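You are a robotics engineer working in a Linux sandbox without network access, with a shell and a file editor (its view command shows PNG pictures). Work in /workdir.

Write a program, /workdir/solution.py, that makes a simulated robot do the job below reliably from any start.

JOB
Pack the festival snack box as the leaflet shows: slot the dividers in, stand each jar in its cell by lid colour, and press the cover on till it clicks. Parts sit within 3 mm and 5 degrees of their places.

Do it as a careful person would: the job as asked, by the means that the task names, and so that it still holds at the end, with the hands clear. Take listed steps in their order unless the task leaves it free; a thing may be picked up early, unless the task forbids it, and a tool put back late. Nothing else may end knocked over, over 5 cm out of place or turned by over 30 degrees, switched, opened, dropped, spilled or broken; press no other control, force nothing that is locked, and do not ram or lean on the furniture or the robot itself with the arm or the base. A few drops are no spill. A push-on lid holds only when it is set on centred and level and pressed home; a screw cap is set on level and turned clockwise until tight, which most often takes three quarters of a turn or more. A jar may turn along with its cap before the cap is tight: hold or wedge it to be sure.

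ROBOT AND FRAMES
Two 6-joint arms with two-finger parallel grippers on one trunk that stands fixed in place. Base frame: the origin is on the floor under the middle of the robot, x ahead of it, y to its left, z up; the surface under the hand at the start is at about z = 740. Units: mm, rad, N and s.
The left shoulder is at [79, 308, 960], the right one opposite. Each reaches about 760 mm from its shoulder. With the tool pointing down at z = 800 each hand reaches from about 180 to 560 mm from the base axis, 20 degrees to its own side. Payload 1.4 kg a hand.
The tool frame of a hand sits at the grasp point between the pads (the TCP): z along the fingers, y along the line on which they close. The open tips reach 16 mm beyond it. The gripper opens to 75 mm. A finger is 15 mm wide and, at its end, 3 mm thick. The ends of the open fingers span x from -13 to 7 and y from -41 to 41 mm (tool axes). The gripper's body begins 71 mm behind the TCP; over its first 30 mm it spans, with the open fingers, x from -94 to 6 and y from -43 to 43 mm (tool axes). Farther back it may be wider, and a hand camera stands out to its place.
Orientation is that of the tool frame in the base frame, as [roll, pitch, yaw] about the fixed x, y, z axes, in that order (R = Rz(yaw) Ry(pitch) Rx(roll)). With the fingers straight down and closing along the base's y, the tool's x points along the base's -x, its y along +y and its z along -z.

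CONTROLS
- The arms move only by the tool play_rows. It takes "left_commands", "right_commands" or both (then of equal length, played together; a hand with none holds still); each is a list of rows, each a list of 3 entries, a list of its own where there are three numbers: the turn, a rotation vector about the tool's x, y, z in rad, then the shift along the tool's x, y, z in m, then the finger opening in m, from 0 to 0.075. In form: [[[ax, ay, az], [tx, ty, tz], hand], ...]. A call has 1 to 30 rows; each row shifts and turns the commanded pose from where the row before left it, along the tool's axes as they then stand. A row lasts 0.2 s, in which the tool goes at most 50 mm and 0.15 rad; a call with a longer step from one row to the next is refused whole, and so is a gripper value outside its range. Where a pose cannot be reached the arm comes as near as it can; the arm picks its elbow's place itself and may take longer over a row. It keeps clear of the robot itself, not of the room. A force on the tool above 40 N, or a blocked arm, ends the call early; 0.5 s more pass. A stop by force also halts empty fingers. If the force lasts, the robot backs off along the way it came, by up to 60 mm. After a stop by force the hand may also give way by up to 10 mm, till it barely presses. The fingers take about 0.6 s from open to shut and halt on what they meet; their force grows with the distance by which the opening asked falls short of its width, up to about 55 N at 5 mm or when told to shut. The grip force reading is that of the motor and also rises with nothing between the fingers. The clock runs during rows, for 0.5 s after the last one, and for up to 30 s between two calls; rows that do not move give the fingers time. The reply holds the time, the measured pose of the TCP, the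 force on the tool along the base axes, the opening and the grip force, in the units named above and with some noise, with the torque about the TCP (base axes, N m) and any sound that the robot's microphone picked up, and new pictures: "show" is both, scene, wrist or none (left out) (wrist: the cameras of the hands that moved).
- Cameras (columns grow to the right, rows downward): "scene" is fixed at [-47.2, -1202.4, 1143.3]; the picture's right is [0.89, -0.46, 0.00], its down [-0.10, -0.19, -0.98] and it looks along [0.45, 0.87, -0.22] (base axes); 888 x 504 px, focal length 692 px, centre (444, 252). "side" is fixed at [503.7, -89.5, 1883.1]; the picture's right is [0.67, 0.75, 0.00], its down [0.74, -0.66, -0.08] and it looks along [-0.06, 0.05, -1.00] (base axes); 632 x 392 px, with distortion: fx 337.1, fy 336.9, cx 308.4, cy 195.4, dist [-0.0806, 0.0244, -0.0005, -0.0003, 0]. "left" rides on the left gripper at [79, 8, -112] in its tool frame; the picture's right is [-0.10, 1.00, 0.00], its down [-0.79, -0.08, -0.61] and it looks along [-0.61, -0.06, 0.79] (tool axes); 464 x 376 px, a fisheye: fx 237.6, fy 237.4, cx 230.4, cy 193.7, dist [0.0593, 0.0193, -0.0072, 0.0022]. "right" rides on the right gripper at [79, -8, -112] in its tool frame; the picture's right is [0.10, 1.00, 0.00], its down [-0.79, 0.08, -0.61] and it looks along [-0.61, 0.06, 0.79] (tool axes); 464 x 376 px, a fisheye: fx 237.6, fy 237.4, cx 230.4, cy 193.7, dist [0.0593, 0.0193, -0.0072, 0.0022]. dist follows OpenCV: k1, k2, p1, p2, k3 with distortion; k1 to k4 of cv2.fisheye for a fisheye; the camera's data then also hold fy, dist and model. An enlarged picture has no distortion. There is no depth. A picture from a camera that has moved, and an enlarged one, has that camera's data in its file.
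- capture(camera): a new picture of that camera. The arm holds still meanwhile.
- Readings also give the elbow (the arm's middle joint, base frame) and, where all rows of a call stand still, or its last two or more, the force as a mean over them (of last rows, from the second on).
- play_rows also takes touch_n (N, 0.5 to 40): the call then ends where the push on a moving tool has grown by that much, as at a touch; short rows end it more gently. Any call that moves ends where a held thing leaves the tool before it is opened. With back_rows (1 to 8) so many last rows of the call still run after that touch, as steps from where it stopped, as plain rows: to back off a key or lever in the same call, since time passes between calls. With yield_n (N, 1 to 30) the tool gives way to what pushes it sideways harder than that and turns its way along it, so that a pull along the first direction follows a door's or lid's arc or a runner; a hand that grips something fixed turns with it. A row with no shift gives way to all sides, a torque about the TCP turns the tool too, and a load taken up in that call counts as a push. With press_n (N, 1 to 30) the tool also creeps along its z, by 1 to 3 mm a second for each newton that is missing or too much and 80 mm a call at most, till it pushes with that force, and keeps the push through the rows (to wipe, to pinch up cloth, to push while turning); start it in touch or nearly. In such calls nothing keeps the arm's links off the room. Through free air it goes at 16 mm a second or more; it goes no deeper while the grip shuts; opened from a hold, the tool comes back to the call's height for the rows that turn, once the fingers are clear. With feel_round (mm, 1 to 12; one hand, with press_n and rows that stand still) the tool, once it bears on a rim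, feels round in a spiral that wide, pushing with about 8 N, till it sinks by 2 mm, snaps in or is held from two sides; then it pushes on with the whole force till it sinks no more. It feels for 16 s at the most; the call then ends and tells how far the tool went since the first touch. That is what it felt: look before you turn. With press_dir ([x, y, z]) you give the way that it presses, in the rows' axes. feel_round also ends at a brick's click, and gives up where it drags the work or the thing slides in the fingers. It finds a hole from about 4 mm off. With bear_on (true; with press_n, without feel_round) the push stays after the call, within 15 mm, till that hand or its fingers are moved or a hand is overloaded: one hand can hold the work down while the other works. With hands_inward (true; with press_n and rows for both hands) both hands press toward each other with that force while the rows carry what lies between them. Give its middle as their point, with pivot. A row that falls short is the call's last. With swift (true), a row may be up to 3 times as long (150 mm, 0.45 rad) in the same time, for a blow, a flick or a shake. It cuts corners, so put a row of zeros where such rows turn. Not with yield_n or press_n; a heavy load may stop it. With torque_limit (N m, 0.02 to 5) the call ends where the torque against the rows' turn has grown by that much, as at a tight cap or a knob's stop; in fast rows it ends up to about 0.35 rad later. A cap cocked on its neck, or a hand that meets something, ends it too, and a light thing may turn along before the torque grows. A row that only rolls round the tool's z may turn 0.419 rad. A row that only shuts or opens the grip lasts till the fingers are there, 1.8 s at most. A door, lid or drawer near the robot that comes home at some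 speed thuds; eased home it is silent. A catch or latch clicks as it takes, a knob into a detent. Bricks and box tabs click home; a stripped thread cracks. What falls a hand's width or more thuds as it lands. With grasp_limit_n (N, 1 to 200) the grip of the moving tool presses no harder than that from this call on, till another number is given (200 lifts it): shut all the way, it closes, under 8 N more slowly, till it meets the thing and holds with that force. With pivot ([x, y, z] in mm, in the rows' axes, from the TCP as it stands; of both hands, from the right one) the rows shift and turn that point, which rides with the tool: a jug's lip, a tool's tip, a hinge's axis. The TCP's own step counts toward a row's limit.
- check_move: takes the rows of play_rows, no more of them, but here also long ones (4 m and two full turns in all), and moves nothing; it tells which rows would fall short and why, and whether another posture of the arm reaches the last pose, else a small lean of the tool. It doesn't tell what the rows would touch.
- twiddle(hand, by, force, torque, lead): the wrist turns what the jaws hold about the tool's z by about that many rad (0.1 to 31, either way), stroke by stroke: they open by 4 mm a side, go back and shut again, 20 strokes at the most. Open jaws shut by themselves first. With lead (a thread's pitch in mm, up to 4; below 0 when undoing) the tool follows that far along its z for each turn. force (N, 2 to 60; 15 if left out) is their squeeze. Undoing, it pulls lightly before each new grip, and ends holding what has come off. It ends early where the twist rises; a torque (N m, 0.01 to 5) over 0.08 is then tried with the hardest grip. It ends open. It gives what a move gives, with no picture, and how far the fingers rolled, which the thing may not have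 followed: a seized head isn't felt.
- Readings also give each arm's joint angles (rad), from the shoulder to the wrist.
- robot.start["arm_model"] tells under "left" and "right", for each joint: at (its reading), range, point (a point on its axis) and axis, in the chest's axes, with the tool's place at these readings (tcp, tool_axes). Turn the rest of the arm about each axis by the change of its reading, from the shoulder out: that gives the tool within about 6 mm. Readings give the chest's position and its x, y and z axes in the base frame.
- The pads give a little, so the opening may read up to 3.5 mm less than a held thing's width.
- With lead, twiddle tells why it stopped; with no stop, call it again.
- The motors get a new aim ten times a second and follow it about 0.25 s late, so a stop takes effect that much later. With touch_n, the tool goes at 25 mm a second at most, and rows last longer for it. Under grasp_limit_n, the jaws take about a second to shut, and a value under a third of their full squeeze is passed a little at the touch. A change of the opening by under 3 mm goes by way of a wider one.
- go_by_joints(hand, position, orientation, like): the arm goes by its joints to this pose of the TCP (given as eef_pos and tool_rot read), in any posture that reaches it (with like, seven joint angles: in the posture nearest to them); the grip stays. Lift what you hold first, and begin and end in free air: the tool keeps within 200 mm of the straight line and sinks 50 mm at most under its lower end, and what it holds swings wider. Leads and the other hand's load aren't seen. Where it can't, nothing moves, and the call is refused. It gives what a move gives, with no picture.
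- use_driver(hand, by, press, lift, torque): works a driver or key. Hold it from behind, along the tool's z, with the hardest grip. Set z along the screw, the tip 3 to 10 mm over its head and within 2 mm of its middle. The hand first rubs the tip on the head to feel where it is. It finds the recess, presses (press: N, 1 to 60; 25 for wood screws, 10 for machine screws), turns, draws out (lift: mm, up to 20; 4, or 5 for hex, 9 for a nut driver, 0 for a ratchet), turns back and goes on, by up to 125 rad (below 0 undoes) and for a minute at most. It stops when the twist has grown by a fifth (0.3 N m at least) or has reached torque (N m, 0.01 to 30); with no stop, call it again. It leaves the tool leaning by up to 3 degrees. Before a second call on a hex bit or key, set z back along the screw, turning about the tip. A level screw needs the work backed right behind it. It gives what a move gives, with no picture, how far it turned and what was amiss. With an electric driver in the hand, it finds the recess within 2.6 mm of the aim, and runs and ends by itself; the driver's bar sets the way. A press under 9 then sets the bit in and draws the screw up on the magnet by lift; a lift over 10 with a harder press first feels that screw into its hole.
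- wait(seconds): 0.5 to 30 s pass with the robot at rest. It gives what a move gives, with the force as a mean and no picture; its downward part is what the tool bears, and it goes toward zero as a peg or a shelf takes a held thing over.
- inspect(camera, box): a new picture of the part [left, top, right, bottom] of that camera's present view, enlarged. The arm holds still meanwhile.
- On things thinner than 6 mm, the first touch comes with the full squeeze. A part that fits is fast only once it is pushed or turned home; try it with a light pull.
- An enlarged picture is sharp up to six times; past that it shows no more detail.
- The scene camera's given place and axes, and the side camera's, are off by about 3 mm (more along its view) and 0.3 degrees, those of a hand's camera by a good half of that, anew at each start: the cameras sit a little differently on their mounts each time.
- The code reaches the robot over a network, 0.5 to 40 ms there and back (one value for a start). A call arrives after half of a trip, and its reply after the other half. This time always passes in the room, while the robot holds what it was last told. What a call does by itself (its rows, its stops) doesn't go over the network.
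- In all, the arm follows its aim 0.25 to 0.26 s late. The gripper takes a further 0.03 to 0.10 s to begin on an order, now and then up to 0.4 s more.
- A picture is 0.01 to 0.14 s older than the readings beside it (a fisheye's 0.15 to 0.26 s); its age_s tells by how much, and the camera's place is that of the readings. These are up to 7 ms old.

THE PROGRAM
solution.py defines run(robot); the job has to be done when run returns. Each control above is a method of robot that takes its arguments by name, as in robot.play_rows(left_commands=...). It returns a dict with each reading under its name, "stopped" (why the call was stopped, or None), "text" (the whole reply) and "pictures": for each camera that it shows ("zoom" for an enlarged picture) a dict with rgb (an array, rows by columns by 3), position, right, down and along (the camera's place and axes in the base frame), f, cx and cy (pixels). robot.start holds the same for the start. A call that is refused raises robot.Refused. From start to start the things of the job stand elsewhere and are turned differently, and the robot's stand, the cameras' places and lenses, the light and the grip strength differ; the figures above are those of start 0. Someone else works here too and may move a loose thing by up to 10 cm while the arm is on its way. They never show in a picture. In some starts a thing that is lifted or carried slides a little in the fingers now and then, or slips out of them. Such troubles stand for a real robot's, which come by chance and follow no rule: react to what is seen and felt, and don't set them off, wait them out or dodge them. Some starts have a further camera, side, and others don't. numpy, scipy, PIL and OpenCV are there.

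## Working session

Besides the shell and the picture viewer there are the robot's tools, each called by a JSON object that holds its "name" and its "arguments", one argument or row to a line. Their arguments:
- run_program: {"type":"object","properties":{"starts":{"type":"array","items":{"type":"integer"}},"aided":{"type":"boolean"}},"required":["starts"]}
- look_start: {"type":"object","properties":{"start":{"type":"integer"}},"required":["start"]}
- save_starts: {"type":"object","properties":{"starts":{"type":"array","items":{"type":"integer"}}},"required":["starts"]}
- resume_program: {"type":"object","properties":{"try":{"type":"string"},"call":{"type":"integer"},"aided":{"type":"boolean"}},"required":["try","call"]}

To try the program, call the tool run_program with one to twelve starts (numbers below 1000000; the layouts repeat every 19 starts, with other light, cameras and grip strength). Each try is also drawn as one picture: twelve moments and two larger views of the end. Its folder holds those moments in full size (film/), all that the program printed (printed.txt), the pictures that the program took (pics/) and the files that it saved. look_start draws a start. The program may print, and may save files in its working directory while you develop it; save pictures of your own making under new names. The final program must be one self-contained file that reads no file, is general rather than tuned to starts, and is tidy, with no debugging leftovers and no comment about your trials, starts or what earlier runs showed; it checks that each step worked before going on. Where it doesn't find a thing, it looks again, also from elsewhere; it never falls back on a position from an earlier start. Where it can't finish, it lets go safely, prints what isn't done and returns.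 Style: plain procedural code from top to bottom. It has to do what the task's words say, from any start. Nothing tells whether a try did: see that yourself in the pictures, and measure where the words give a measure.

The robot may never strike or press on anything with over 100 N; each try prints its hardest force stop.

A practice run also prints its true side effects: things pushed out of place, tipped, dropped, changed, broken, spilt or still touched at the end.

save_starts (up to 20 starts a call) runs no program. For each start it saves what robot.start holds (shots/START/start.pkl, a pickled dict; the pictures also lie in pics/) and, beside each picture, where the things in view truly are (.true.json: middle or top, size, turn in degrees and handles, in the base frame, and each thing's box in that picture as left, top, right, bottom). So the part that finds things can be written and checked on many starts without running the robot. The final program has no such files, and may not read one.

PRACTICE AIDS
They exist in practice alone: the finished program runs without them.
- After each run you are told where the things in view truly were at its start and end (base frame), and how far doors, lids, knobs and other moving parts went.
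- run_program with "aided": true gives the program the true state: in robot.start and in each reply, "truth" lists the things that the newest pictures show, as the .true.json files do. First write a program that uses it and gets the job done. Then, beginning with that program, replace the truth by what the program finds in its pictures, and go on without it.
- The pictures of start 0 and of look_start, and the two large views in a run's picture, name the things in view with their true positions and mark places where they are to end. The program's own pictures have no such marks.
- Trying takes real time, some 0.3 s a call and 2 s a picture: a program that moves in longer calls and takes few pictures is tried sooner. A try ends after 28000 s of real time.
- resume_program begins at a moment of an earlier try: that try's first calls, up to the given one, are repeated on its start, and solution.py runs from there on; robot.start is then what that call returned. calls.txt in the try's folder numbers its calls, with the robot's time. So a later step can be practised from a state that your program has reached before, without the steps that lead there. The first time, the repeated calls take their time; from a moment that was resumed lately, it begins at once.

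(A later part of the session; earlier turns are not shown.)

```bash
cd /workdir && ./build.sh final && cat src/p1_geometry.py src/p2_shapes.py src/p3_vision.py
```

```text
"""Packs the festival snack box: dividers, jars by lid colour, cover.

The hand cameras measure the parts by fitting their outlines. One Kalman filter holds the places of all
parts together with the errors of both arms' readings. Units are mm, rad and N.
"""
import contextlib
import itertools

import cv2
import numpy as np
from scipy.linalg import block_diag
from scipy.ndimage import correlate1d
from scipy.spatial import ConvexHull
from scipy.spatial.transform import Rotation

HANDS = ('left', 'right')
SIDE = {'left': 1.0, 'right': -1.0}
OTHER = {'left': 'right', 'right': 'left'}


# ---------------------------------------------------------------- frames

def rot(v):
    return cv2.Rodrigues(np.array(v, float))[0]


def rotvec(R):
    return Rotation.from_matrix(R).as_rotvec()


def frame(R, p):
    T = np.eye(4)
    T[:3, :3], T[:3, 3] = R, p
    return T


def inv(T):
    return frame(T[:3, :3].T, -T[:3, :3].T @ T[:3, 3])


def shift(x=0.0, y=0.0, z=0.0, yaw=0.0):
    return frame(rot([0, 0, yaw]), [x, y, z])


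def rolled(angle):
    return frame(rot([angle, 0, 0]), 0)


def apply(T, P):
    return np.asarray(P, float) @ T[:3, :3].T + T[:3, 3]


def twist(v):
    return frame(rot(v[3:]), v[:3])


def untwist(T):
    return np.r_[T[:3, 3], rotvec(T[:3, :3])]


def adjoint(T):
    """Carries a small shift and turn from the frame T into the frame in which T is given."""
    x, y, z = T[:3, 3]
    A = np.zeros((6, 6))
    A[:3, :3] = A[3:, 3:] = T[:3, :3]
    A[:3, 3:] = np.array([[0, -z, y], [z, 0, -x], [-y, x, 0]]) @ T[:3, :3]
    return A


def yaw_of(T):
    return np.arctan2(T[1, 0], T[0, 0])


def length(v, axis=None):
    return np.linalg.norm(v, axis=axis)


# ---------------------------------------------------------------- the arms' kinematics

SHOULDER = {hand: np.array([60.0, 300.0 * SIDE[hand], 960.0]) for hand in HANDS}
LINKS = np.array([[0, 0, 0], [20, 0, 0], [0, 0, 264], [245, 0, 60], [0, 0, -74], [0, 0, 0]], float)
AXES = np.array([[0, 0, 1], [0, 1, 0], [0, 1, 0], [0, 1, 0], [1, 0, 0], [0, 0, 1]], float)
TOOL_DOWN = np.diag([-1.0, 1.0, -1.0])
FLANGE = frame(TOOL_DOWN, [-44, 0, -166.3])
PAD = np.array([0.0, 0.0, 8.0])       # the point between the pads that is put on a part, in the tool's frame
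LONGEST_SPAN = 513.5
JOINT_RANGE = np.radians([[-100, -60, -60, -82, -80, -112], [100, 100, 65, -7, 80, 112]])


def tool_axes(heading, tilt=0.0, lean=0.0):
    """heading: the way from the camera to the fingers; tilt: fingers swung that way; lean: swung to its left."""
    return rot([0, 0, heading]) @ rot([lean, 0, 0]) @ rot([0, -tilt, 0]) @ TOOL_DOWN


def link_frames(hand, q):
    frames = [frame(np.eye(3), SHOULDER[hand])]
    for link, axis, angle in zip(LINKS, AXES, q):
        frames.append(frames[-1] @ frame(rot(axis * angle), link))
    return np.array(frames[1:] + [frames[-1] @ FLANGE])


def forward(hand, q):
    return link_frames(hand, q)[-1]


def inverse(hand, T):
    """The joint angles for a tool pose. A pose out of reach is drawn in toward the shoulder."""
    wrist = (T @ inv(FLANGE))[:3, 3] - SHOULDER[hand]
    swing = np.arctan2(wrist[1], wrist[0])
    M = rot([0, 0, -swing]) @ T[:3, :3] @ TOOL_DOWN
    pitch, lean, roll = np.arctan2(M[0, 2], M[2, 2]), -np.arcsin(M[1, 2]), np.arctan2(M[1, 0], M[1, 1])
    out = length(wrist[:2]) - LINKS[1, 0] - LINKS[4, 2] * np.sin(pitch)
    up = wrist[2] - LINKS[4, 2] * np.cos(pitch)
    out = min(out, np.sqrt(max(LONGEST_SPAN ** 2 - up ** 2, 0)))
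    span, upper, fore = np.hypot(out, up), length(LINKS[2]), length(LINKS[3])
    at_shoulder = np.arccos(np.clip((upper ** 2 + span ** 2 - fore ** 2) / (2 * upper * span), -1, 1))
    at_wrist = np.arccos(np.clip((fore ** 2 + span ** 2 - upper ** 2) / (2 * fore * span), -1, 1))
    shoulder = np.pi / 2 - np.arctan2(up, out) - at_shoulder
    forearm = at_wrist - np.arctan2(up, out) + np.arctan2(LINKS[3, 2], LINKS[3, 0])
    return np.array([swing, shoulder, forearm - shoulder, pitch - forearm, lean, roll])


def jacobian(hand, q, point=(0, 0, 0)):
    """Shift of a point of the tool and turn of the tool, in base axes, for each joint."""
    frames = link_frames(hand, q)
    axes = np.einsum('nij,nj->ni', frames[:6, :3, :3], AXES)
    return np.c_[np.cross(axes, apply(frames[-1], point) - frames[:6, :3, 3]), axes].T


def weight_torques(hand, q):
    """Rough torques of the arm's own weight on its joints, in N m."""
    frames = link_frames(hand, q)
    centres = np.vstack([frames[2:5, :3, 3], apply(frames[5], [0, 0, -70])])
    weights = np.outer([15, 10, 5, 7], [0, 0, -0.001])
    return np.array([np.cross(centres - T[:3, 3], weights)[max(j - 2, 0):].sum(0) @ T[:3, :3] @ AXES[j]
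                     for j, T in enumerate(frames[:6])])


def band(hand, q):
    """The joints stick until the command leads them by this much."""
    return np.radians([0.48, 0.38 + 0.11 * weight_torques(hand, q)[1], 1.03, 0.9, 0.78, 0.83])


def read_joints(reply, hand):
    """The joint angles of a reply, counted as above, and refined by the finer reading of the tool's place."""
    q = np.delete(np.array(reply[hand + '_joint angles'], float), 2) - np.array([0, 0, 1, 1, 1, 0]) * np.pi / 2
    q *= [-SIDE[hand], 1, 1, 1, SIDE[hand], SIDE[hand]]
    J = jacobian(hand, q)[:3]
    return q + J.T @ np.linalg.solve(J @ J.T + np.eye(3) * 140.0 ** 2, reply[hand + '_eef_pos'] - forward(hand, q)[:3, 3])


# ---------------------------------------------------------------- the parts of the kit

BOARD = 752.0                 # height given to the surface under the box; the arms are calibrated against it
BOX = (89.5, 118.6, 33.0)     # half depth, half width, height
FLOOR = 4.0
PITCH = 58.0
CELLS = PITCH * np.array([(x, y) for x in (1, 0, -1) for y in (1.5, 0.5, -0.5, -1.5)])
JAR = (22.0, 52.0)            # radius, height
HALF_LENGTH = {'long': 115.5, 'short': 86.5}
DIVIDER_HEIGHT = 28.0
COVER = (93.8, 123.3, 37.0)
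COVER_SEAT = 27.0             # height of the cover's lower edge on the closed box
KNOB_TOP = 64.0
COLOURS = ('red', 'green', 'yellow', 'blue')
WEIGHT = dict(long=0.2, short=0.15, cover=1.9, **dict.fromkeys(COLOURS, 0.45))

# Usual, lowest and highest tint (log R/G, log G/B) of each material.
PAINT = {
    'board':  ((0.03, 0.12), (-0.2, -0.2), (0.3, 0.5)),
    'ivory':  ((0.05, 0.2), (-0.15, -0.15), (0.3, 0.8)),
    'bright': ((0.05, 0.15), (-0.15, -0.15), (0.3, 0.7)),
    'maroon': ((0.95, 0.15), (0.35, -0.4), (2.6, 1.2)),
    'gold':   ((0.25, 1.0), (-0.05, 0.17), (0.55, 2.5)),
    'orange': ((0.7, 1.0), (0.3, 0.3), (1.2, 2.5)),
    'amber':  ((0.7, 1.0), (0.22, 0.3), (1.2, 2.5)),
    'red':    ((1.2, 0.0), (0.25, -0.4), (2.8, 0.5)),
    'green':  ((-0.9, 0.55), (-2.8, 0.05), (-0.15, 1.6)),
    'blue':   ((-0.6, -0.8), (-2.0, -2.0), (0.0, -0.15)),
    'yellow': ((0.2, 1.4), (-0.05, 0.35), (0.5, 3.0)),
    'brown':  ((0.3, 0.35), (-0.3, -0.3), (1.0, 1.5)),
    'hand':   ((0.05, 0.05), (-0.3, -0.3), (0.5, 0.8)),
}
PAINT_NUMBER = {paint: number for number, paint in enumerate(PAINT)}
LIT = [PAINT_NUMBER['bright'], PAINT_NUMBER['amber']]      # the dividers' top faces, which catch the light
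LIDS = [PAINT_NUMBER[colour] for colour in COLOURS]        # in glare they pale, but outshine the inside of the box
USUAL, LOWEST, HIGHEST = np.array(list(PAINT.values())).transpose(1, 0, 2)


def solid(points, paint, traced=True, spacing=4.0):
    """A convex piece. Its marks lie along its edges: place, direction and the normals of the two faces."""
    points = np.array(points, float)
    hull = ConvexHull(points)
    normals, marks = hull.equations[:, :3], []
    for i, neighbours in enumerate(hull.neighbors if traced else []):
        for k, j in enumerate(neighbours):
            if i < j and normals[i] @ normals[j] < 0.9999:
                a, b = points[np.delete(hull.simplices[i], k)]
                count = int(length(b - a) / spacing + 0.7)
                marks += [np.r_[a + (n + 0.5) / count * (b - a), (b - a) / length(b - a), normals[i], normals[j]]
                          for n in range(count)]
    planes = hull.equations[np.unique(hull.equations.round(4) + 0.0, axis=0, return_index=True)[1]]
    return dict(points=points, planes=planes, paint=PAINT_NUMBER[paint], marks=np.reshape(marks, (-1, 12)),
                middle=points.mean(0), radius=length(points - points.mean(0), 1).max())


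def swollen(piece, margin):
    return dict(piece, planes=piece['planes'] - [0, 0, 0, margin])


def corners(xs, ys, zs):
    return np.array(list(itertools.product(xs, ys, zs)), float)


def rings(*sizes):
    turn = np.arange(32) * np.pi / 16
    return np.vstack([np.c_[r * np.cos(turn), r * np.sin(turn), np.full(32, z)] for r, z in sizes])


def box_shape(x=BOX[0], y=BOX[1], top=BOX[2], wall=2.5, rib=4.85, deep=5.5, floor=FLOOR):
    shape = [solid(corners((-x, x), (-y, y), (0, floor)), 'gold', False)]
    for s in (-1, 1):
        shape += [solid(corners((s * x, s * (x - wall)), (-y, y), (floor, top)), 'maroon'),
                  solid(corners((-x, x), (s * y, s * (y - wall)), (floor, top)), 'maroon'),
                  solid(corners((s * x, s * (x + 10)), (-62, 62), (0, 6.5)), 'hand', False),
                  solid(corners((-54, 54), (s * y, s * (y + 10)), (0, 6.5)), 'hand', False)]
        for side in (-1, 1):
            cut = [(side * u, z) for u, z in ((1.8, floor), (rib, floor), (rib, top), (4.2, top), (1.8, top - 4))]
            shape += [solid([(s * (x - wall - d), at + u, z) for u, z in cut for d in (0, deep)], 'gold')
                      for at in (-PITCH, 0, PITCH)]
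            shape += [solid([(at + u, s * (y - wall - d), z) for u, z in cut for d in (0, deep)], 'gold')
                      for at in (-PITCH / 2, PITCH / 2)]
    return shape


def jar_shape(colour, radius=JAR[0], neck=39.2, top=JAR[1], bevel=1.5, flat=20.0):
    return [solid(rings((radius, neck), (radius, top - bevel), (flat, top)), colour),
            solid(rings((20.5, 0), (20.5, neck)), 'brown', False)]


def plate(cut, paint):
    return solid([(x, y, z) for x, z in cut for y in (-1.5, 1.5)], paint)


def long_shape(end=HALF_LENGTH['long'], top=DIVIDER_HEIGHT, mouth=3.8, bevel=2.5):
    shape = [plate([(s * x, z) for s in (-1, 1) for x, z in ((end - bevel, 0), (end, bevel), (end, 14))], 'ivory')]
    for a, b in itertools.pairwise((-2 * end, -PITCH, 0, PITCH, 2 * end)):
        cut = [(np.clip(x, -end, end), z) for u, z in ((1.8, 14), (1.8, top - 2.5), (mouth, top - 0.1), (mouth, top))
               for x in (a + u, b - u)]
        shape += [plate(cut[:6], 'ivory'), plate(cut[4:], 'bright')]
    return shape


def short_shape(end=HALF_LENGTH['short'], top=DIVIDER_HEIGHT, bevel=2.5, notch=2.0):
    shape = [plate([(x, z) for x in (-end, end) for z in (top - 0.1, top)], 'amber'),
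             plate([(x, z) for x in (-end, end) for z in (14, top - 0.1)], 'orange'),
             plate([(s * (PITCH / 2 - notch), z) for s in (-1, 1) for z in (0, 14)], 'orange')]
    cut = ((PITCH / 2 + notch, 14), (PITCH / 2 + notch, 0), (end - bevel, 0), (end, bevel), (end, 14))
    return shape + [plate([(s * x, z) for x, z in cut], 'orange') for s in (-1, 1)]


def flat_shape(shape, lit, rim):
    """A divider that lies on its side catches the light with its broad face."""
    plates = [piece['points'] for piece in shape if piece['paint'] not in LIT]
    return ([solid(points * [1, 0.03, 1] + [0, y, 0], lit) for points in plates for y in (-1.5, 1.5)]
            + [solid(points, rim, False) for points in plates])


def cover_shape(x=COVER[0], y=COVER[1], roof=COVER[2], top=KNOB_TOP, wall=3.2, band=4.4, head=14.9, stem=9.0, thick=9.6):
    shape = [solid(rings((stem, top - thick - 4), (head, top - thick), (head, top - 1.5), (head - 1.5, top)), 'gold', spacing=3),
             solid(rings((stem, roof + 4), (stem, top - thick - 4)), 'gold'),
             solid(rings((14, roof), (stem, roof + 4)), 'gold')]
    for s in (-1, 1):
        shape += [solid(corners((s * x, s * (x - wall)), (-y, y), (0, band)), 'gold'),
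                  solid(corners((-x, x), (s * y, s * (y - wall)), (0, band)), 'gold'),
                  solid(corners((s * (x - wall), s * (x - 6)), (-58, 58), (8, 9)), 'gold')]
    return shape


def hand_shape(gap):
    """What a hand hides in the pictures, with a margin."""
    shape = [solid(corners((-94, 8), (-58, 58), (-110, -68)), 'hand', False),
             solid(corners((-84, -4), (-40, 40), (-270, -110)), 'hand', False)]
    for s in (-1, 1):
        tip = corners((-5, 8), (s * (gap / 2 - 2), s * (gap / 2 + 5)), (18,))
        root = corners((-70, 8), (s * (gap / 2 - 1), s * (gap / 2 + 32)), (-70,))
        shape.append(solid(np.vstack([tip, root]), 'hand', False))
    return shape


SHAPES = dict(box=box_shape(), long=long_shape(), short=short_shape(), cover=cover_shape(),
              **{colour: jar_shape(colour) for colour in COLOURS})
SHAPES['flat long'] = flat_shape(SHAPES['long'], 'bright', 'board')
SHAPES['flat short'] = flat_shape(SHAPES['short'], 'amber', 'orange')
# The block that each kind fills, the corners of its underside, and the pieces of it that a hand must keep off.
BLOCK = {kind: solid(corners((-x, x), (-y, y), (0, z)), 'board', False) for kind, (x, y, z) in dict(
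    box=BOX, cover=COVER, **{kind: (end, 1.5, DIVIDER_HEIGHT) for kind, end in HALF_LENGTH.items()}).items()}
BLOCK.update(dict.fromkeys(COLOURS, solid(rings((JAR[0], 0), JAR)[::2], 'board', False)))
FEET = {kind: block['points'][block['points'][:, 2] == 0] for kind, block in BLOCK.items()}
BULK = {kind: [block] for kind, block in BLOCK.items()}
BULK.update(cover=[BLOCK['cover'], SHAPES['cover'][0]],
            box=[swollen(piece, 1.5) for piece in SHAPES['box'] if piece['paint'] == PAINT_NUMBER['maroon']])


def shape_of(kind, T):
    return SHAPES['flat ' + kind if kind in HALF_LENGTH and T[2, 2] < 0.7 else kind]


# ---------------------------------------------------------------- fitting a shape to a picture

def project(pic, P):
    return P[..., :2] / np.maximum(P[..., 2:], 1e-3) * pic['f'] + pic['centre']


def in_picture(pic, uv, margin=4):
    return np.all((uv > margin) & (uv < np.array(pic['rgb'].shape[1::-1]) - 1 - margin), -1)


def sample(image, uv):
    uv = np.clip(uv, -1e4, 1e4).astype(np.float32)
    return cv2.remap(image, uv[..., 0], uv[..., 1], cv2.INTER_LINEAR, borderMode=cv2.BORDER_REPLICATE)


def tint(rgb):
    return -np.diff(np.log(rgb + 8.0))


def likeness(tints, paint):
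    odd = np.maximum(np.maximum(LOWEST[paint] - tints, tints - HIGHEST[paint]), 0).sum(-1)
    return np.exp(-(odd / 0.15) ** 2)


def cast(pic, scene, uv):
    """The paint and the number of the solid that each pixel sees. scene: (pose in the camera's frame, shape) pairs."""
    rays = np.c_[(uv - pic['centre']) / pic['f'], np.ones(len(uv))]
    unit = rays / length(rays, 1)[:, None]
    depth, paint, owner = np.full(len(uv), 1e6), np.zeros(len(uv), int), np.full(len(uv), -1)
    for number, (T, piece) in enumerate((T, piece) for T, shape in scene for piece in shape):
        middle = apply(T, piece['middle'])
        near = np.flatnonzero((unit @ middle) ** 2 > middle @ middle - piece['radius'] ** 2)
        if len(near):
            normals = piece['planes'][:, :3] @ T[:3, :3].T
            slope = rays[near] @ normals.T + 1e-12
            meet = (normals @ T[:3, 3] - piece['planes'][:, 3]) / slope
            enter = np.where(slope < 0, meet, -1e9).max(1)
            hit = (enter > 0) & (enter < np.where(slope > 0, meet, 1e9).min(1)) & (enter < depth[near])
            depth[near[hit]], paint[near[hit]], owner[near[hit]] = enter[hit], piece['paint'], number
    return paint, owner


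def outline(pic, T, shape, others):
    """The visible marks on a shape's outline: places, pixels, outward normals, and the paints inside and outside."""
    marks = np.vstack([np.c_[piece['marks'], np.full(len(piece['marks']), i)] for i, piece in enumerate(shape)])
    view = marks[:, :3] - inv(T)[:3, 3]
    P = apply(T, marks[:, :3])
    uv = project(pic, P)
    keep = (np.sum(view * marks[:, 6:9], 1) * np.sum(view * marks[:, 9:12], 1) < 0) & (P[:, 2] > 20) & in_picture(pic, uv)
    marks, view, uv = marks[keep], view[keep], uv[keep]
    across = np.cross(view, marks[:, 3:6])
    across *= np.sign(np.sum(across * (marks[:, 6:9] + marks[:, 9:12]), 1))[:, None]
    normal = (across @ T[:3, :3].T)[:, :2]
    normal /= length(normal, 1)[:, None] + 1e-9
    seen = cast(pic, [(T, shape)] + others, np.vstack([uv + k * normal for k in (-1.6, -0.2, 0.5, 2.5)]))
    paint, owner = (a.reshape(4, len(uv)) for a in seen)
    keep = ((owner[1] == marks[:, 12]) & (paint[0] == paint[1]) & (paint[1] != paint[2]) & (paint[2] == paint[3])
            & (paint[2] != PAINT_NUMBER['hand']))
    return marks[keep, :3], uv[keep], normal[keep], paint[1, keep], paint[2, keep]


def edge_scores(pic, uv, normal, inner, outer, reach):
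    """How well each place along the normals looks like the step from the inner paint to the outer, and where it lies."""
    steps = np.arange(-reach - 3, reach + 4)
    line = uv[:, None] + steps[:, None] * normal[:, None]
    along = normal[:, None, ::-1] * [1, -1]
    rgb = np.mean([sample(pic['rgb'], line + k * along) for k in (-1.5, -0.5, 0.5, 1.5)], 0)
    inside, outside = (rgb[:, 1:-5] + rgb[:, 2:-4]) / 2, (rgb[:, 4:-2] + rgb[:, 5:-1]) / 2
    way = (USUAL[inner] - USUAL[outer]) * [1, 0.6]
    step = np.sum((tint(inside) - tint(outside)) * (way / (length(way, 1)[:, None] + 1e-9))[:, None], 2)
    brighter = np.log((inside.sum(2) + 24) / (outside.sum(2) + 24))
    alike, lit = length(way, 1)[:, None] < 0.1, np.isin(inner, LIT)[:, None]
    step = np.where(lit, np.maximum(step * ~alike, brighter), np.where(alike, np.abs(brighter), step))
    step = np.where((np.isin(inner, LIDS) & (outer != PAINT_NUMBER['board']))[:, None], np.maximum(step, 0.15 * brighter), step)
    score = (np.tanh(np.maximum(step - 0.04, 0) / 0.2) * likeness(tint(inside), inner[:, None])
             * (0.6 + 0.4 * likeness(tint(outside), outer[:, None])))
    slope = correlate1d(length(rgb[:, 2:] - rgb[:, :-2], 2), [0.2, 0.6, 0.2], axis=1)
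    before, here, after = slope[:, 1:-3], slope[:, 2:-2], slope[:, 3:-1]
    peak = (here >= before) & (here > after)
    return score * peak, steps[3:-3] + peak * 0.5 * (before - after) / np.minimum(before - 2 * here + after, -1e-6)


def best_match(score, J, z, scale):
    """A search by a shrinking cloud of guesses for the change of z that puts most marks on an edge."""
    rng = np.random.default_rng(0)
    score, J = score[::len(J) // 250 + 1], J[::len(J) // 250 + 1]
    cloud = rng.normal(size=(1500, len(z))) * 1.3 * scale
    for blur in np.geomspace(max(0.35 * np.median(length(J, 1)) * scale, 1.2), 1.0, 6):
        width = int(2 * blur) + 1
        padded = np.pad(score, ((0, 0), (width + 1, width + 1)))
        soft = np.max([np.roll(padded, k, 1) * np.exp(-0.5 * (k / blur) ** 2) for k in range(-width, width + 1)], 0)
        at = np.clip(np.rint(cloud @ J.T).astype(int) + soft.shape[1] // 2, 0, soft.shape[1] - 1)
        merit = soft[np.arange(len(J)), at].mean(1) - 0.004 * np.sum((z + cloud) ** 2, 1)
        best = cloud[np.argsort(-merit)[:60]]
        pick = rng.integers(60, size=(3, 900))
        cloud = np.vstack([best, best[pick[0] // 3] + 0.5 * (best[pick[1]] - best[pick[2]])])
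    return best[0]


def fit(views, shape, spread):
    """Moves a shape onto its outline in one or more views, by z times the columns of spread (one sigma each).

    A view is a picture, the shape's pose in the camera's frame, and the other things in that frame.
    Gives z, the information on it, the visible marks, and which of them lie on an edge.
    """
    unit = np.eye(spread.shape[1])
    z = np.zeros(len(unit))
    for scale in (1.0, 0.3, 0, 0):
        outlines = [(pic, T, *outline(pic, T @ twist(spread @ z), shape, others)) for pic, T, others in views]
        marks = np.vstack([traced[2] for traced in outlines])
        if len(marks) < 8:
            return dict(z=z, info=0 * unit, marks=marks, good=np.zeros(len(marks), bool))
        nudges = [twist(spread @ (z + 0.01 * e)) for e in unit]
        J = np.hstack([[np.sum((project(pic, apply(T @ nudge, X)) - uv) * normal, 1) / 0.01 for nudge in nudges]
                       for pic, T, X, uv, normal, _, _ in outlines]).T
        sway = np.percentile(length(J, 1), 70) * scale
        score, exact = np.hstack([edge_scores(pic, *traced, int(np.clip(3 * sway + 3, 6, 90)))
                                  for pic, _, X, *traced in outlines if len(X)])
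        dz = best_match(score, J, z, scale) if sway > 0.8 else 0 * z
        rows, noise = np.arange(len(J)), 0.5 ** 2 * max(1.0, len(J) / 25)
        for slack in (3.0, 2.0, 1.5, 1.2, 1.0):
            miss = exact - (J @ dz)[:, None]
            k = np.argmax(score * np.exp(-0.5 * (miss / (1.5 * slack)) ** 2), 1)
            weight = score[rows, k] / (1 + (miss[rows, k] / slack) ** 2) ** 2
            info = J.T @ (J * weight[:, None]) / noise
            dz = np.linalg.solve(info + unit, J.T @ (weight * exact[rows, k]) / noise - z)
        z = z + dz
    good = (score[rows, k] > 0.2) & (np.abs(exact[rows, k] - J @ dz) < 1.5)
    for o, i in zip(outlines, np.split(rows, np.cumsum([len(o[2]) for o in outlines]))): o[0]['dbg'] = (o[3] + o[4] * (J @ dz)[i, None], good[i], o[2], (exact[rows, k] - J @ dz)[i], o[5], o[6], o[4])  # DEV
    return dict(z=z, info=info, marks=marks, good=good)


def share_of(found, kind, whole=False):
    """The share of the marks that lie on an edge.

    A divider looks alike all along, so no quarter of it may be amiss. To be seen whole it must show them all, and its notches.
    """
    good, (x, _, z) = found['good'], found['marks'].T
    share = good.sum() / max(len(good), 1)
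    if kind not in HALF_LENGTH:
        return share
    groups = [good[np.digitize(x / HALF_LENGTH[kind], [-0.5, 0, 0.5]) == quarter] for quarter in range(4)]
    if whole:
        upright_edges = good[np.abs(z[:, None] - [0, DIVIDER_HEIGHT / 2, DIVIDER_HEIGHT]).min(1) > 0.5]
        return min(share, *(1.5 * group.sum() / max(len(group), 15) for group in groups + [upright_edges]))
    return min(share, *(1.7 * (group.sum() + 3) / (len(group) + 3) for group in groups))
```

```bash
cd /workdir && cat src/p4_filter.py src/p5_motion.py
```

```text
# ---------------------------------------------------------------- what is known: the Kalman filter

# A joint's true angle differs from its reading by terms that go with: nothing, the load, the angle, the lead, chance.
JOINT_TERMS = np.radians([[0] * 6, [0] * 6, [0] * 6, [-0.21, -0.12, -0.08, -0.1, -0.16, -0.1], [0] * 6]).ravel()
JOINT_SIGMA = np.radians([[1.7] * 6, [0, 0.1, 0.1, 0.6, 0.6, 0], [0.4] * 6, [0.06] * 6, [0.15] * 6]).ravel()
SLIDE = [3.0, 0.3, 3.0, 0.01, 0.05, 0.01]


def camera_frame(shot):
    return frame(Rotation.from_matrix(np.c_[shot['right'], shot['down'], shot['along']]).as_matrix(), shot['position'])


def new_world(robot):
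    w = dict(robot=robot, arm={}, value={}, at={}, parent={}, P=np.zeros((0, 0)),
             wanted={}, kind={}, fumbled=[], lost_at={}, taken_from={}, packed={}, fixtures=[], area=np.zeros((0, 3)), heard='')
    for hand in HANDS:
        q = read_joints(robot.start, hand)
        lens = inv(forward(hand, q)) @ camera_frame(robot.start['pictures'][hand])
        w['arm'][hand] = dict(q=q, command=forward(hand, q), lead=np.zeros(6), gap=75.0, width=75.0, lens=lens, holds=None,
                              weight=0.0)
        set_state(w, hand + ' shoulder', shift(*SHOULDER[hand]), [4, 4, 10, 0.004, 0.004, 0.004])
        set_state(w, hand + ' joints', JOINT_TERMS.copy(), JOINT_SIGMA)
        set_state(w, hand + ' camera', lens, [1.8, 1.8, 2.2, 0.004, 0.004, 0.004], hand)
    return w


def set_state(w, name, value, sigma, parent=None, H=None):
    """Gives an entry a new value with this uncertainty, beside what it takes over from other entries through H."""
    if name not in w['at']:
        w['at'][name] = slice(len(w['P']), len(w['P']) + len(sigma))
        w['P'] = np.pad(w['P'], (0, len(sigma)))
    at, P = w['at'][name], w['P']
    H = np.zeros((len(sigma), len(P))) if H is None else np.pad(H, ((0, 0), (0, len(P) - H.shape[1])))
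    shared = H @ P
    P[at], P[:, at] = shared, shared.T
    P[at, at] = shared @ H.T
    w['value'][name], w['parent'][name] = value, parent
    loosen(w, name, sigma)


def loosen(w, name, sigma):
    """Adds uncertainty to an entry: in its own axes, or for a held part in those of the tool, about the pads."""
    spread = np.diag(sigma)
    if name in w['kind'] and w['parent'][name]:
        spread = adjoint(inv(w['value'][name]) @ shift(*PAD)) @ spread
    w['P'][w['at'][name], w['at'][name]] += spread @ spread.T


def own_sigma(T, sigma):
    """An uncertainty along a part, across it and up, turned into the part's own axes."""
    R = (shift(yaw=-yaw_of(T)) @ T)[:3, :3]
    return np.sqrt(np.square(sigma) @ block_diag(R, R) ** 2)


def set_resting(w, name, T, sigma):
    set_state(w, name, T, own_sigma(T, sigma))


def joint_terms(hand, q, lead):
    factors = (np.ones(6), weight_torques(hand, q) - [0, 10, 6, 0, 0, 0], q, np.clip(lead / band(hand, q), -1, 1), np.ones(6))
    return np.hstack([np.diag(factor) for factor in factors])


def locate(w, name):
    """The pose of a hand, a camera or a part, and how it moves, in its own axes, with the filter's entries."""
    if name is None:
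        return np.eye(4), np.zeros((6, len(w['P'])))
    if name in HANDS:
        terms = joint_terms(name, w['arm'][name]['q'], w['arm'][name]['lead'])
        q = w['arm'][name]['q'] + terms @ w['value'][name + ' joints']
        parent, at, own = name + ' shoulder', w['at'][name + ' joints'], shift(*-SHOULDER[name]) @ forward(name, q)
        moves = block_diag(own[:3, :3].T, own[:3, :3].T) @ jacobian(name, q) @ terms
    else:
        parent, at, own, moves = w['parent'][name], w['at'][name], w['value'][name], np.eye(6)
    T, H = locate(w, parent)
    H = adjoint(inv(own)) @ H
    H[:, at] += moves
    return T @ own, H


def pose(w, name):
    return locate(w, name)[0]


def relate(w, seen_from, name):
    (A, HA), (B, HB) = locate(w, seen_from), locate(w, name)
    return inv(A) @ B, HB - adjoint(inv(B) @ A) @ HA


def place_of(w, name):
    return inv(pose(w, 'box')) @ pose(w, name)


def correct(w, H, spread, z, info):
    """Takes in a measurement: what H describes was found at spread @ z, where spread @ spread.T was its covariance."""
    gain = w['P'] @ H.T @ np.linalg.inv(spread).T
    unit = np.eye(len(z))
    P = w['P'] - gain @ (unit - np.linalg.inv(unit + info)) @ gain.T
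    w['P'] = (P + P.T) / 2
    change = gain @ z
    for name, value in w['value'].items():
        step = change[w['at'][name]]
        w['value'][name] = value @ twist(step) if value.ndim == 2 else value + step


def note_joints(w, hand, q, lead):
    """Takes in a new posture; the chance term of the joints' errors fades with the way gone."""
    arm = w['arm'][hand]
    kept = np.exp(-0.03 - length(q - arm['q']) / 0.6)
    at = slice(w['at'][hand + ' joints'].stop - 6, w['at'][hand + ' joints'].stop)
    w['value'][hand + ' joints'][-6:] *= kept
    w['P'][at] *= kept
    w['P'][:, at] *= kept
    w['P'][at, at] += np.diag(JOINT_SIGMA[-6:] ** 2) * (1 - kept ** 2)
    arm.update(q=q, lead=lead)


def scene_of(w, pic, without=None):
    """All known parts and both hands in the camera's frame."""
    to_camera = inv(pose(w, pic['camera']) @ pic['turn'])
    parts = [(pose(w, name), kind) for name, kind in w['kind'].items() if name != without]
    return ([(to_camera @ T, shape_of(kind, T)) for T, kind in parts]
            + [(to_camera @ pose(w, hand), pic['hands'][hand]) for hand in HANDS])


def measure(w, pic, name, least=None, count=10, surprise=6.0):
    """Looks for a part near its known place. Where enough of its outline is there, the filter takes that in."""
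    kind, (T, H) = w['kind'][name], relate(w, pic['camera'], name)
    blur = np.diag([0.15, 0.15, 0.15, 0.001, 0.001, 0.001]) ** 2
    spread = np.linalg.cholesky(H @ w['P'] @ H.T + blur)
    found = fit([(pic, inv(pic['turn']) @ T, scene_of(w, pic, name))], shape_of(kind, pose(w, name)), spread)
    share, least = share_of(found, kind, least is not None), least or (0.6 if kind in COLOURS else 0.45)
    seen = share >= least and found['good'].sum() >= count and length(found['z']) < surprise
    pic.setdefault('fits', []).append((name, seen, dict(found, share=share, count=found['good'].sum(), marks=len(found['good'])), pic.pop('dbg', None)))  # DEV
    if seen:
        correct(w, H, spread, found['z'], found['info'])
        pic['seen'].add(name)
    elif kind in COLOURS and not w['parent'][name] and len(found['good']) >= 25 and share < 0.35 and length(T[:3, 3]) < 400:
        pic['gone'].add(name)
    return seen


def measure_all(w, pic):
    """Measures every known part, the box first. A held part that is not where it was may have slid in the fingers."""
    eye = pose(w, pic['camera'])[:3, 3]
    for name in sorted(w['kind'], key=lambda name: (name != 'box', length(pose(w, name)[:3, 3] - eye))):
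        if not w['parent'][name]:
            measure(w, pic, name)
        elif not measure(w, pic, name, surprise=3.5):
            loosen(w, name, SLIDE)
            measure(w, pic, name)


def picture_of(w, hand, shot):
    arm = w['arm'][hand]
    return dict(rgb=shot['rgb'].astype(np.float32), f=shot['f'], centre=np.array([shot['cx'], shot['cy']]) - 0.5,
                camera=hand + ' camera', turn=inv(forward(hand, arm['q']) @ arm['lens']) @ camera_frame(shot),
                hands={h: hand_shape(w['arm'][h]['width']) for h in HANDS}, seen=set(), gone=set())


def forget(w, name, offset=0.0):
    w['lost_at'][name] = np.r_[pose(w, name)[:2, 3] + offset, BOARD]
    del w['kind'][name]


def look(w, hand, toward=None, half=150):
    """Takes a picture with a hand's camera, measures the known parts in it and looks for the missing ones."""
    whole = w['robot'].start['pictures'][hand]
    middle = np.array([whole['cx'], 0])
    if toward is not None:
        ray = apply(inv(pose(w, hand + ' camera')), toward)
        middle = [whole['cx'], whole['cy']] + whole['f'] * np.arccos(ray[2] / length(ray)) * ray[:2] / (length(ray[:2]) + 1e-9)
    u, v = np.clip(middle, half, np.array(whole['rgb'].shape[1::-1]) - half).astype(int).tolist()
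    reply = w['robot'].inspect(camera=hand, box=[u - half, v - half, u + half, v + half])
    pic = picture_of(w, hand, reply['pictures']['zoom'])
    measure_all(w, pic)
    for name in sorted(pic['gone'] - set(w['packed'])) if toward is None else ():
        forget(w, name)
    pic['eye'] = pose(w, pic['camera']) @ pic['turn']
    discover(w, pic)
    pic['scene'] = scene_of(w, pic)
    return pic


# ---------------------------------------------------------------- moving

SAG = np.radians([0, -0.25, -0.05, -0.17, 0, 0])
DRAG = 0.88                   # share of the band by which a moving joint trails
STIFFNESS = np.array([80, 80, 80, 10, 10, 10]) * 1000.0
CRUISE = BOARD + 145
STRETCHED = -0.75             # beyond this elbow angle the hand comes down on an arc, not plumb
OVERRUN = 100.0               # how far a travelling hand goes on before a stop takes effect
FINGER = np.array([(x, y, 16 - h) for h in (0, 8, 16, 24, 32, 42, 53, 64, 76)
                   for x, thick in ((-2 - 0.75 * h, 0.35), (2.5 - 0.4 * h, 0.35), (7, 0.1)) for y in (0, 3.5 + thick * h)])
GRIPPER_BODY = np.vstack([corners(range(-94, 7, 10), (-48, -16, 16, 48), (-71,)),
                          corners((-94, -44, 6), (-58, -20, 20, 58), (-105, -135, -165))])
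CAMERA_BODY = corners((-16, 0, 16), (-16, 16), (-16, 0, 16))


class Slipped(Exception):
    """The part has left the fingers."""


def joints_for(w, hand, T, rough=False):
    """The joint readings at which the tool truly is at T."""
    true = inverse(hand, shift(*SHOULDER[hand]) @ inv(w['value'][hand + ' shoulder']) @ T)
    errors = w['value'][hand + ' joints']
    return true - (errors[:6] if rough else joint_terms(hand, true - errors[:6], np.zeros(6)) @ errors)


def note_reply(w, hand, reply):
    arm = w['arm'][hand]
    q = read_joints(reply, hand)
    note_joints(w, hand, q, inverse(hand, arm['command']) - SAG - q)
    arm.update(width=reply[hand + '_width'], force=np.array(reply[hand + '_force']))
    w['heard'] += str(reply.get('heard', ''))


def reset_commands(w):
    """After a stop the commanded poses are not known; this sets them to where the tools are."""
    for hand, arm in w['arm'].items():
        arm['command'] = forward(hand, arm['q'])
        with contextlib.suppress(w['robot'].Refused):
            note_reply(w, hand, w['robot'].go_by_joints(
                hand=hand, position=arm['command'][:3, 3].tolist(),
                orientation=Rotation.from_matrix(arm['command'][:3, :3]).as_euler('xyz').tolist()))


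def play(w, hand, aims):
    """Commands these joint angles in turn, and lets the arm come to rest. False if the robot stopped short."""
    arm, start, steps, done = w['arm'][hand], pose(w, hand), [], True
    for aim in aims:
        goal = forward(hand, aim + SAG + arm['weight'] * jacobian(hand, aim, PAD)[2] / STIFFNESS)
        way = untwist(inv(arm['command']) @ goal)
        for left in range(int(max(length(way[:3]) / 48, length(way[3:]) / 0.145)) + 1, 0, -1):
            steps.append((untwist(inv(arm['command']) @ goal) / left / [1000, 1000, 1000, 1, 1, 1]).round(4))
            arm['command'] = arm['command'] @ frame(rot(steps[-1][3:]), steps[-1][:3] * 1000)
    rows = [[step[3:].tolist(), step[:3].tolist(), arm['gap'] / 1000] for step in steps + [np.zeros(6)] * 3]
    while rows and done:
        done = False
        with contextlib.suppress(w['robot'].Refused):
            reply = w['robot'].play_rows(**{hand + '_commands': rows[:30]})
            note_reply(w, hand, reply)
            rows, done = rows[30:], not reply['stopped'] and 'out of reach' not in reply['text']
    if not done:
        reset_commands(w)
    if arm['holds'] and arm['width'] < 0.3 * arm['grip']['width']:
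        way_back = (start - pose(w, hand))[:2, 3]
        forget(w, arm['holds'], way_back * min(1, OVERRUN / (length(way_back) + 1)))
        arm.update(holds=None, weight=0.0)
        raise Slipped
    return done


def set_gap(w, hand, gap):
    w['arm'][hand]['gap'] = gap
    play(w, hand, [])


def eased(rows):
    """Shares of a way, one a row, that start and end gently; at top speed the way would take so many rows."""
    share = np.linspace(0, 1, int(1.5 * rows) + 4)[1:, None]
    return share ** 2 * (3 - 2 * share)


def leg(w, hand, start, goal, speed, straight=True):
    """Joint angles, one set a row, that take the tool from start to goal. speed: mm a row at the most."""
    way = untwist(inv(start) @ goal)
    share = eased(max(length(way[:3]) / speed, length(way[3:]) / 0.13))
    if straight:
        return [joints_for(w, hand, start @ twist(way * s)) for s in share]
    return list(joints_for(w, hand, start) * (1 - share) + joints_for(w, hand, goal) * share)


def follow(w, hand, path, wiggle=0.0):
    """Takes the joints along a path, each led by what its friction takes. A wiggle of the wrist helps a part to slide in."""
    arm, aims = w['arm'][hand], []
    lead = arm['lead'] - arm['weight'] * jacobian(hand, arm['q'], PAD)[2] / STIFFNESS
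    sense = np.clip(lead / band(hand, arm['q']) / DRAG, -1, 1)
    wiggle = np.broadcast_to(wiggle, len(path))
    for row, (last, q) in enumerate(itertools.pairwise([joints_for(w, hand, pose(w, hand))] + path)):
        sense = np.clip(sense + (q - last) / 0.0015, -1, 1)
        if wiggle[row]:
            sense[3:] = np.minimum(wiggle[row], [9, 9, 1.4]) * (-1) ** ((row + np.arange(3)) // 2) * (row < len(path) - 1)
        aims.append(q + sense * DRAG * (band(hand, q) - w['value'][hand + ' joints'][18:24]))
    return play(w, hand, aims)


def move(w, hand, goal, speed=15.0, wiggle=0.0):
    return follow(w, hand, leg(w, hand, pose(w, hand), goal, speed), wiggle)


def misfit(T, goal, points):
    """How far the points lie from where they would be at the goal: sideways, and in height."""
    miss = apply(T, points) - apply(goal, points)
    return length(miss[:, :2], 1).max(), np.abs(miss[:, 2]).max()


def settle(w, hand, goal, points, within):
    """Brings these points of the tool to the goal. A fading to and fro of the command frees the wrist from its friction."""
    bias = np.zeros(6)
    for _ in range(5):
        here = pose(w, hand)
        sideways, height = misfit(here, goal, points)
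        if sideways < within and height < 3.5:
            return True
        q, far = joints_for(w, hand, here), sideways > 6 or height > 3.5
        weights = np.r_[np.tile([1, 1, 1 if far else 0.2], len(points)) / np.sqrt(len(points)), [80 if far else 20] * 3]
        J = weights[:, None] * np.vstack([jacobian(hand, q, point)[:3] for point in points] + [jacobian(hand, q)[3:]])
        miss = weights * np.r_[(apply(goal, points) - apply(here, points)).ravel(), rotvec(goal[:3, :3] @ here[:3, :3].T)]
        if far:
            step = np.linalg.solve(J.T @ J + np.diag([1, 1, 12.0 ** 2, 1, 1, 1]), J.T @ miss)
            follow(w, hand, list(q + step * eased(min(max(sideways, height) / 3, 10))))
            continue
        free = np.array([1, 0, 0, 1, 1, 1])
        for least in ([2, 0, 0, 0, 0, 0], 0.3, 0):
            step = np.linalg.lstsq(J * free, miss, rcond=1e-6)[0]
            free = free * (np.abs(step) * length(J, 0) >= least)
        swings = np.r_[np.repeat(np.linspace(1.4, 0.7, 6) * (-1) ** np.arange(6), 2), 0]
        play(w, hand, [q + step + (swing * band(hand, q) - bias) * free for swing in swings])
        bias += 0.4 * (joints_for(w, hand, pose(w, hand)) - q - step) * free
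    return False


def hand_points(w, hand, gap):
    """Points on the fingers, the gripper's body and the camera, in the tool's frame."""
    finger = FINGER + [0, gap / 2, 0]
    return np.vstack([finger, finger * [1, -1, 1], GRIPPER_BODY, CAMERA_BODY + w['arm'][hand]['lens'][:3, 3]])


def obstacles(w, without=None):
    """The planes that bound each thing standing about. A divider in its rack topples at a touch, so it gets a margin."""
    things = list(w['fixtures'])
    for name, kind in w['kind'].items():
        if name != without and w['parent'][name] is None:
            T = w['value'][name]
            racked = kind in HALF_LENGTH and name not in w['packed'] and T[2, 2] > 0.9
            things += [piece['planes'] @ np.diag([1, 0.2 if racked else 1, 1, 1]) @ inv(T) for piece in BULK[kind]]
    return [planes / length(planes[:, :3], 1)[:, None] for planes in things]


def clearance(points, things):
    if not things:
        return np.inf
    planes = np.vstack(things)
    firsts = np.cumsum([0] + [len(thing) for thing in things[:-1]])
    return np.maximum.reduceat(points @ planes[:, :3].T + planes[:, 3], firsts, axis=1).min()


def raised(T, height):
    return shift(z=max(height - T[2, 3], 0)) @ T


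def backed(tool, distance):
    """The tool drawn back upward, in the plane between its fingers."""
    up = [0, 0, 1] - tool[2, 1] * tool[:3, 1]
    return shift(*up * distance / length(up)) @ tool


def rest_pose(hand):
    return frame(tool_axes(0.9 * SIDE[hand]), SHOULDER[hand] + [130, 200 * SIDE[hand], 20])


def off_the_stop(w, hand, T):
    """The pose, pitched about its middle as far as the end stop of the wrist asks."""
    for _ in range(4):
        q = joints_for(w, hand, T)
        T = frame(rot(rot([0, 0, q[0]]) @ [0, min(JOINT_RANGE[1, 3] - q[3], 0) / 2, 0]) @ T[:3, :3], T[:3, 3])
    return T


def travel_height(w, hand, start, end):
    """The height at which the hand and its load pass over everything, however they swing on the way."""
    points, held = hand_points(w, hand, 75), w['arm'][hand]['holds']
    if held:
        points = np.vstack([points, apply(w['value'][held], BLOCK[w['kind'][held]]['points'])])
    postures = np.linspace(inverse(hand, raised(start, CRUISE)), inverse(hand, raised(end, CRUISE)), 12)
    return CRUISE + max(BOARD + KNOB_TOP + 8 - min(apply(forward(hand, q), points)[:, 2].min() for q in postures), 0)


def travel(w, hand, goal):
    """Takes the hand to the goal over the top of everything."""
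    for _ in range(3):
        here = pose(w, hand)
        if length((here - goal)[:2, 3]) < 10 and length(untwist(inv(here) @ goal)[3:]) < 0.2:
            return move(w, hand, goal, 25)
        height = travel_height(w, hand, here, goal)
        start, end = (off_the_stop(w, hand, raised(T, height)) for T in (here, goal))
        swing, _, elbow = joints_for(w, hand, goal)[:3]
        if elbow < STRETCHED:
            end = shift(*rot([0, 0, swing]) @ [-0.25 * (end - goal)[2, 3], 0, 0]) @ end
        path = leg(w, hand, here, start, 35) if here[2, 3] < height - 5 else []
        path += leg(w, hand, start, end, 42, straight=False)
        path += leg(w, hand, end, goal, 25, elbow > STRETCHED) if goal[2, 3] < height else []
        if follow(w, hand, path):
            return True
    return False


def park(w, hand):
    if length((pose(w, hand) - rest_pose(hand))[:3, 3]) > 40:
        travel(w, hand, rest_pose(hand))


def strain(w, hand, T):
    """How awkward a pose is for the arm; infinite out of reach."""
    q = joints_for(w, hand, T, rough=True)
    if np.any(q < JOINT_RANGE[0]) or np.any(q > JOINT_RANGE[1]):
        return np.inf
    return (max(-0.6 - q[2], 0) / 0.3) ** 2 + (max(-0.82 - q[2], 0) / 0.06) ** 2 + q[4] ** 2 + 0.1 * q[5] ** 2


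def view_pose(w, hand, point, distance, turn, tilt, things):
    """The steepest pose from which the hand's camera sees the point past the fingers, or None."""
    heading = np.arctan2(*(point - SHOULDER[hand])[1::-1]) + turn
    for tilt in np.arange(tilt, 0.95, 0.05):
        R = tool_axes(heading, tilt)
        T = frame(R, point - R @ (w['arm'][hand]['lens'][:3, 3] + distance * np.array([-0.31, 0, 0.95])))
        T = raised(T, BOARD + 110)
        if strain(w, hand, T) < 1.5 and clearance(apply(T, hand_points(w, hand, 75)), things) > 25:
            return T
    return None


def view(w, hand, point, distance, turn=0.0, tilt=0.0):
    """Goes and looks at a point. Gives the picture, or None if the hand has no view of it."""
    goal = view_pose(w, hand, np.array(point), distance, turn, tilt, obstacles(w))
    if goal is None:
        return None
    park(w, OTHER[hand])
    w['arm'][hand]['gap'] = 75.0
    travel(w, hand, goal)
    return look(w, hand)


def watch(w, hand, point):
    """Brings the other hand's camera to where it sees this hand's work from the side. False if there is no such place."""
    helper, held = OTHER[hand], w['arm'][hand]['holds']
    busy = [(hand, piece) for piece in hand_shape(75)] + ([(held, BLOCK[w['kind'][held]])] if held else [])
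    things = obstacles(w) + [swollen(piece, 45)['planes'] @ inv(pose(w, name)) for name, piece in busy]
    for distance in (380, 430, 480, 540):
        goal = view_pose(w, helper, point, distance, 0, 0.65, things)
        if goal is not None:
            w['arm'][helper]['gap'] = 75.0
            if length((pose(w, helper) - goal)[:3, 3]) > 20:
                travel(w, helper, goal)
            return True
    return False
```

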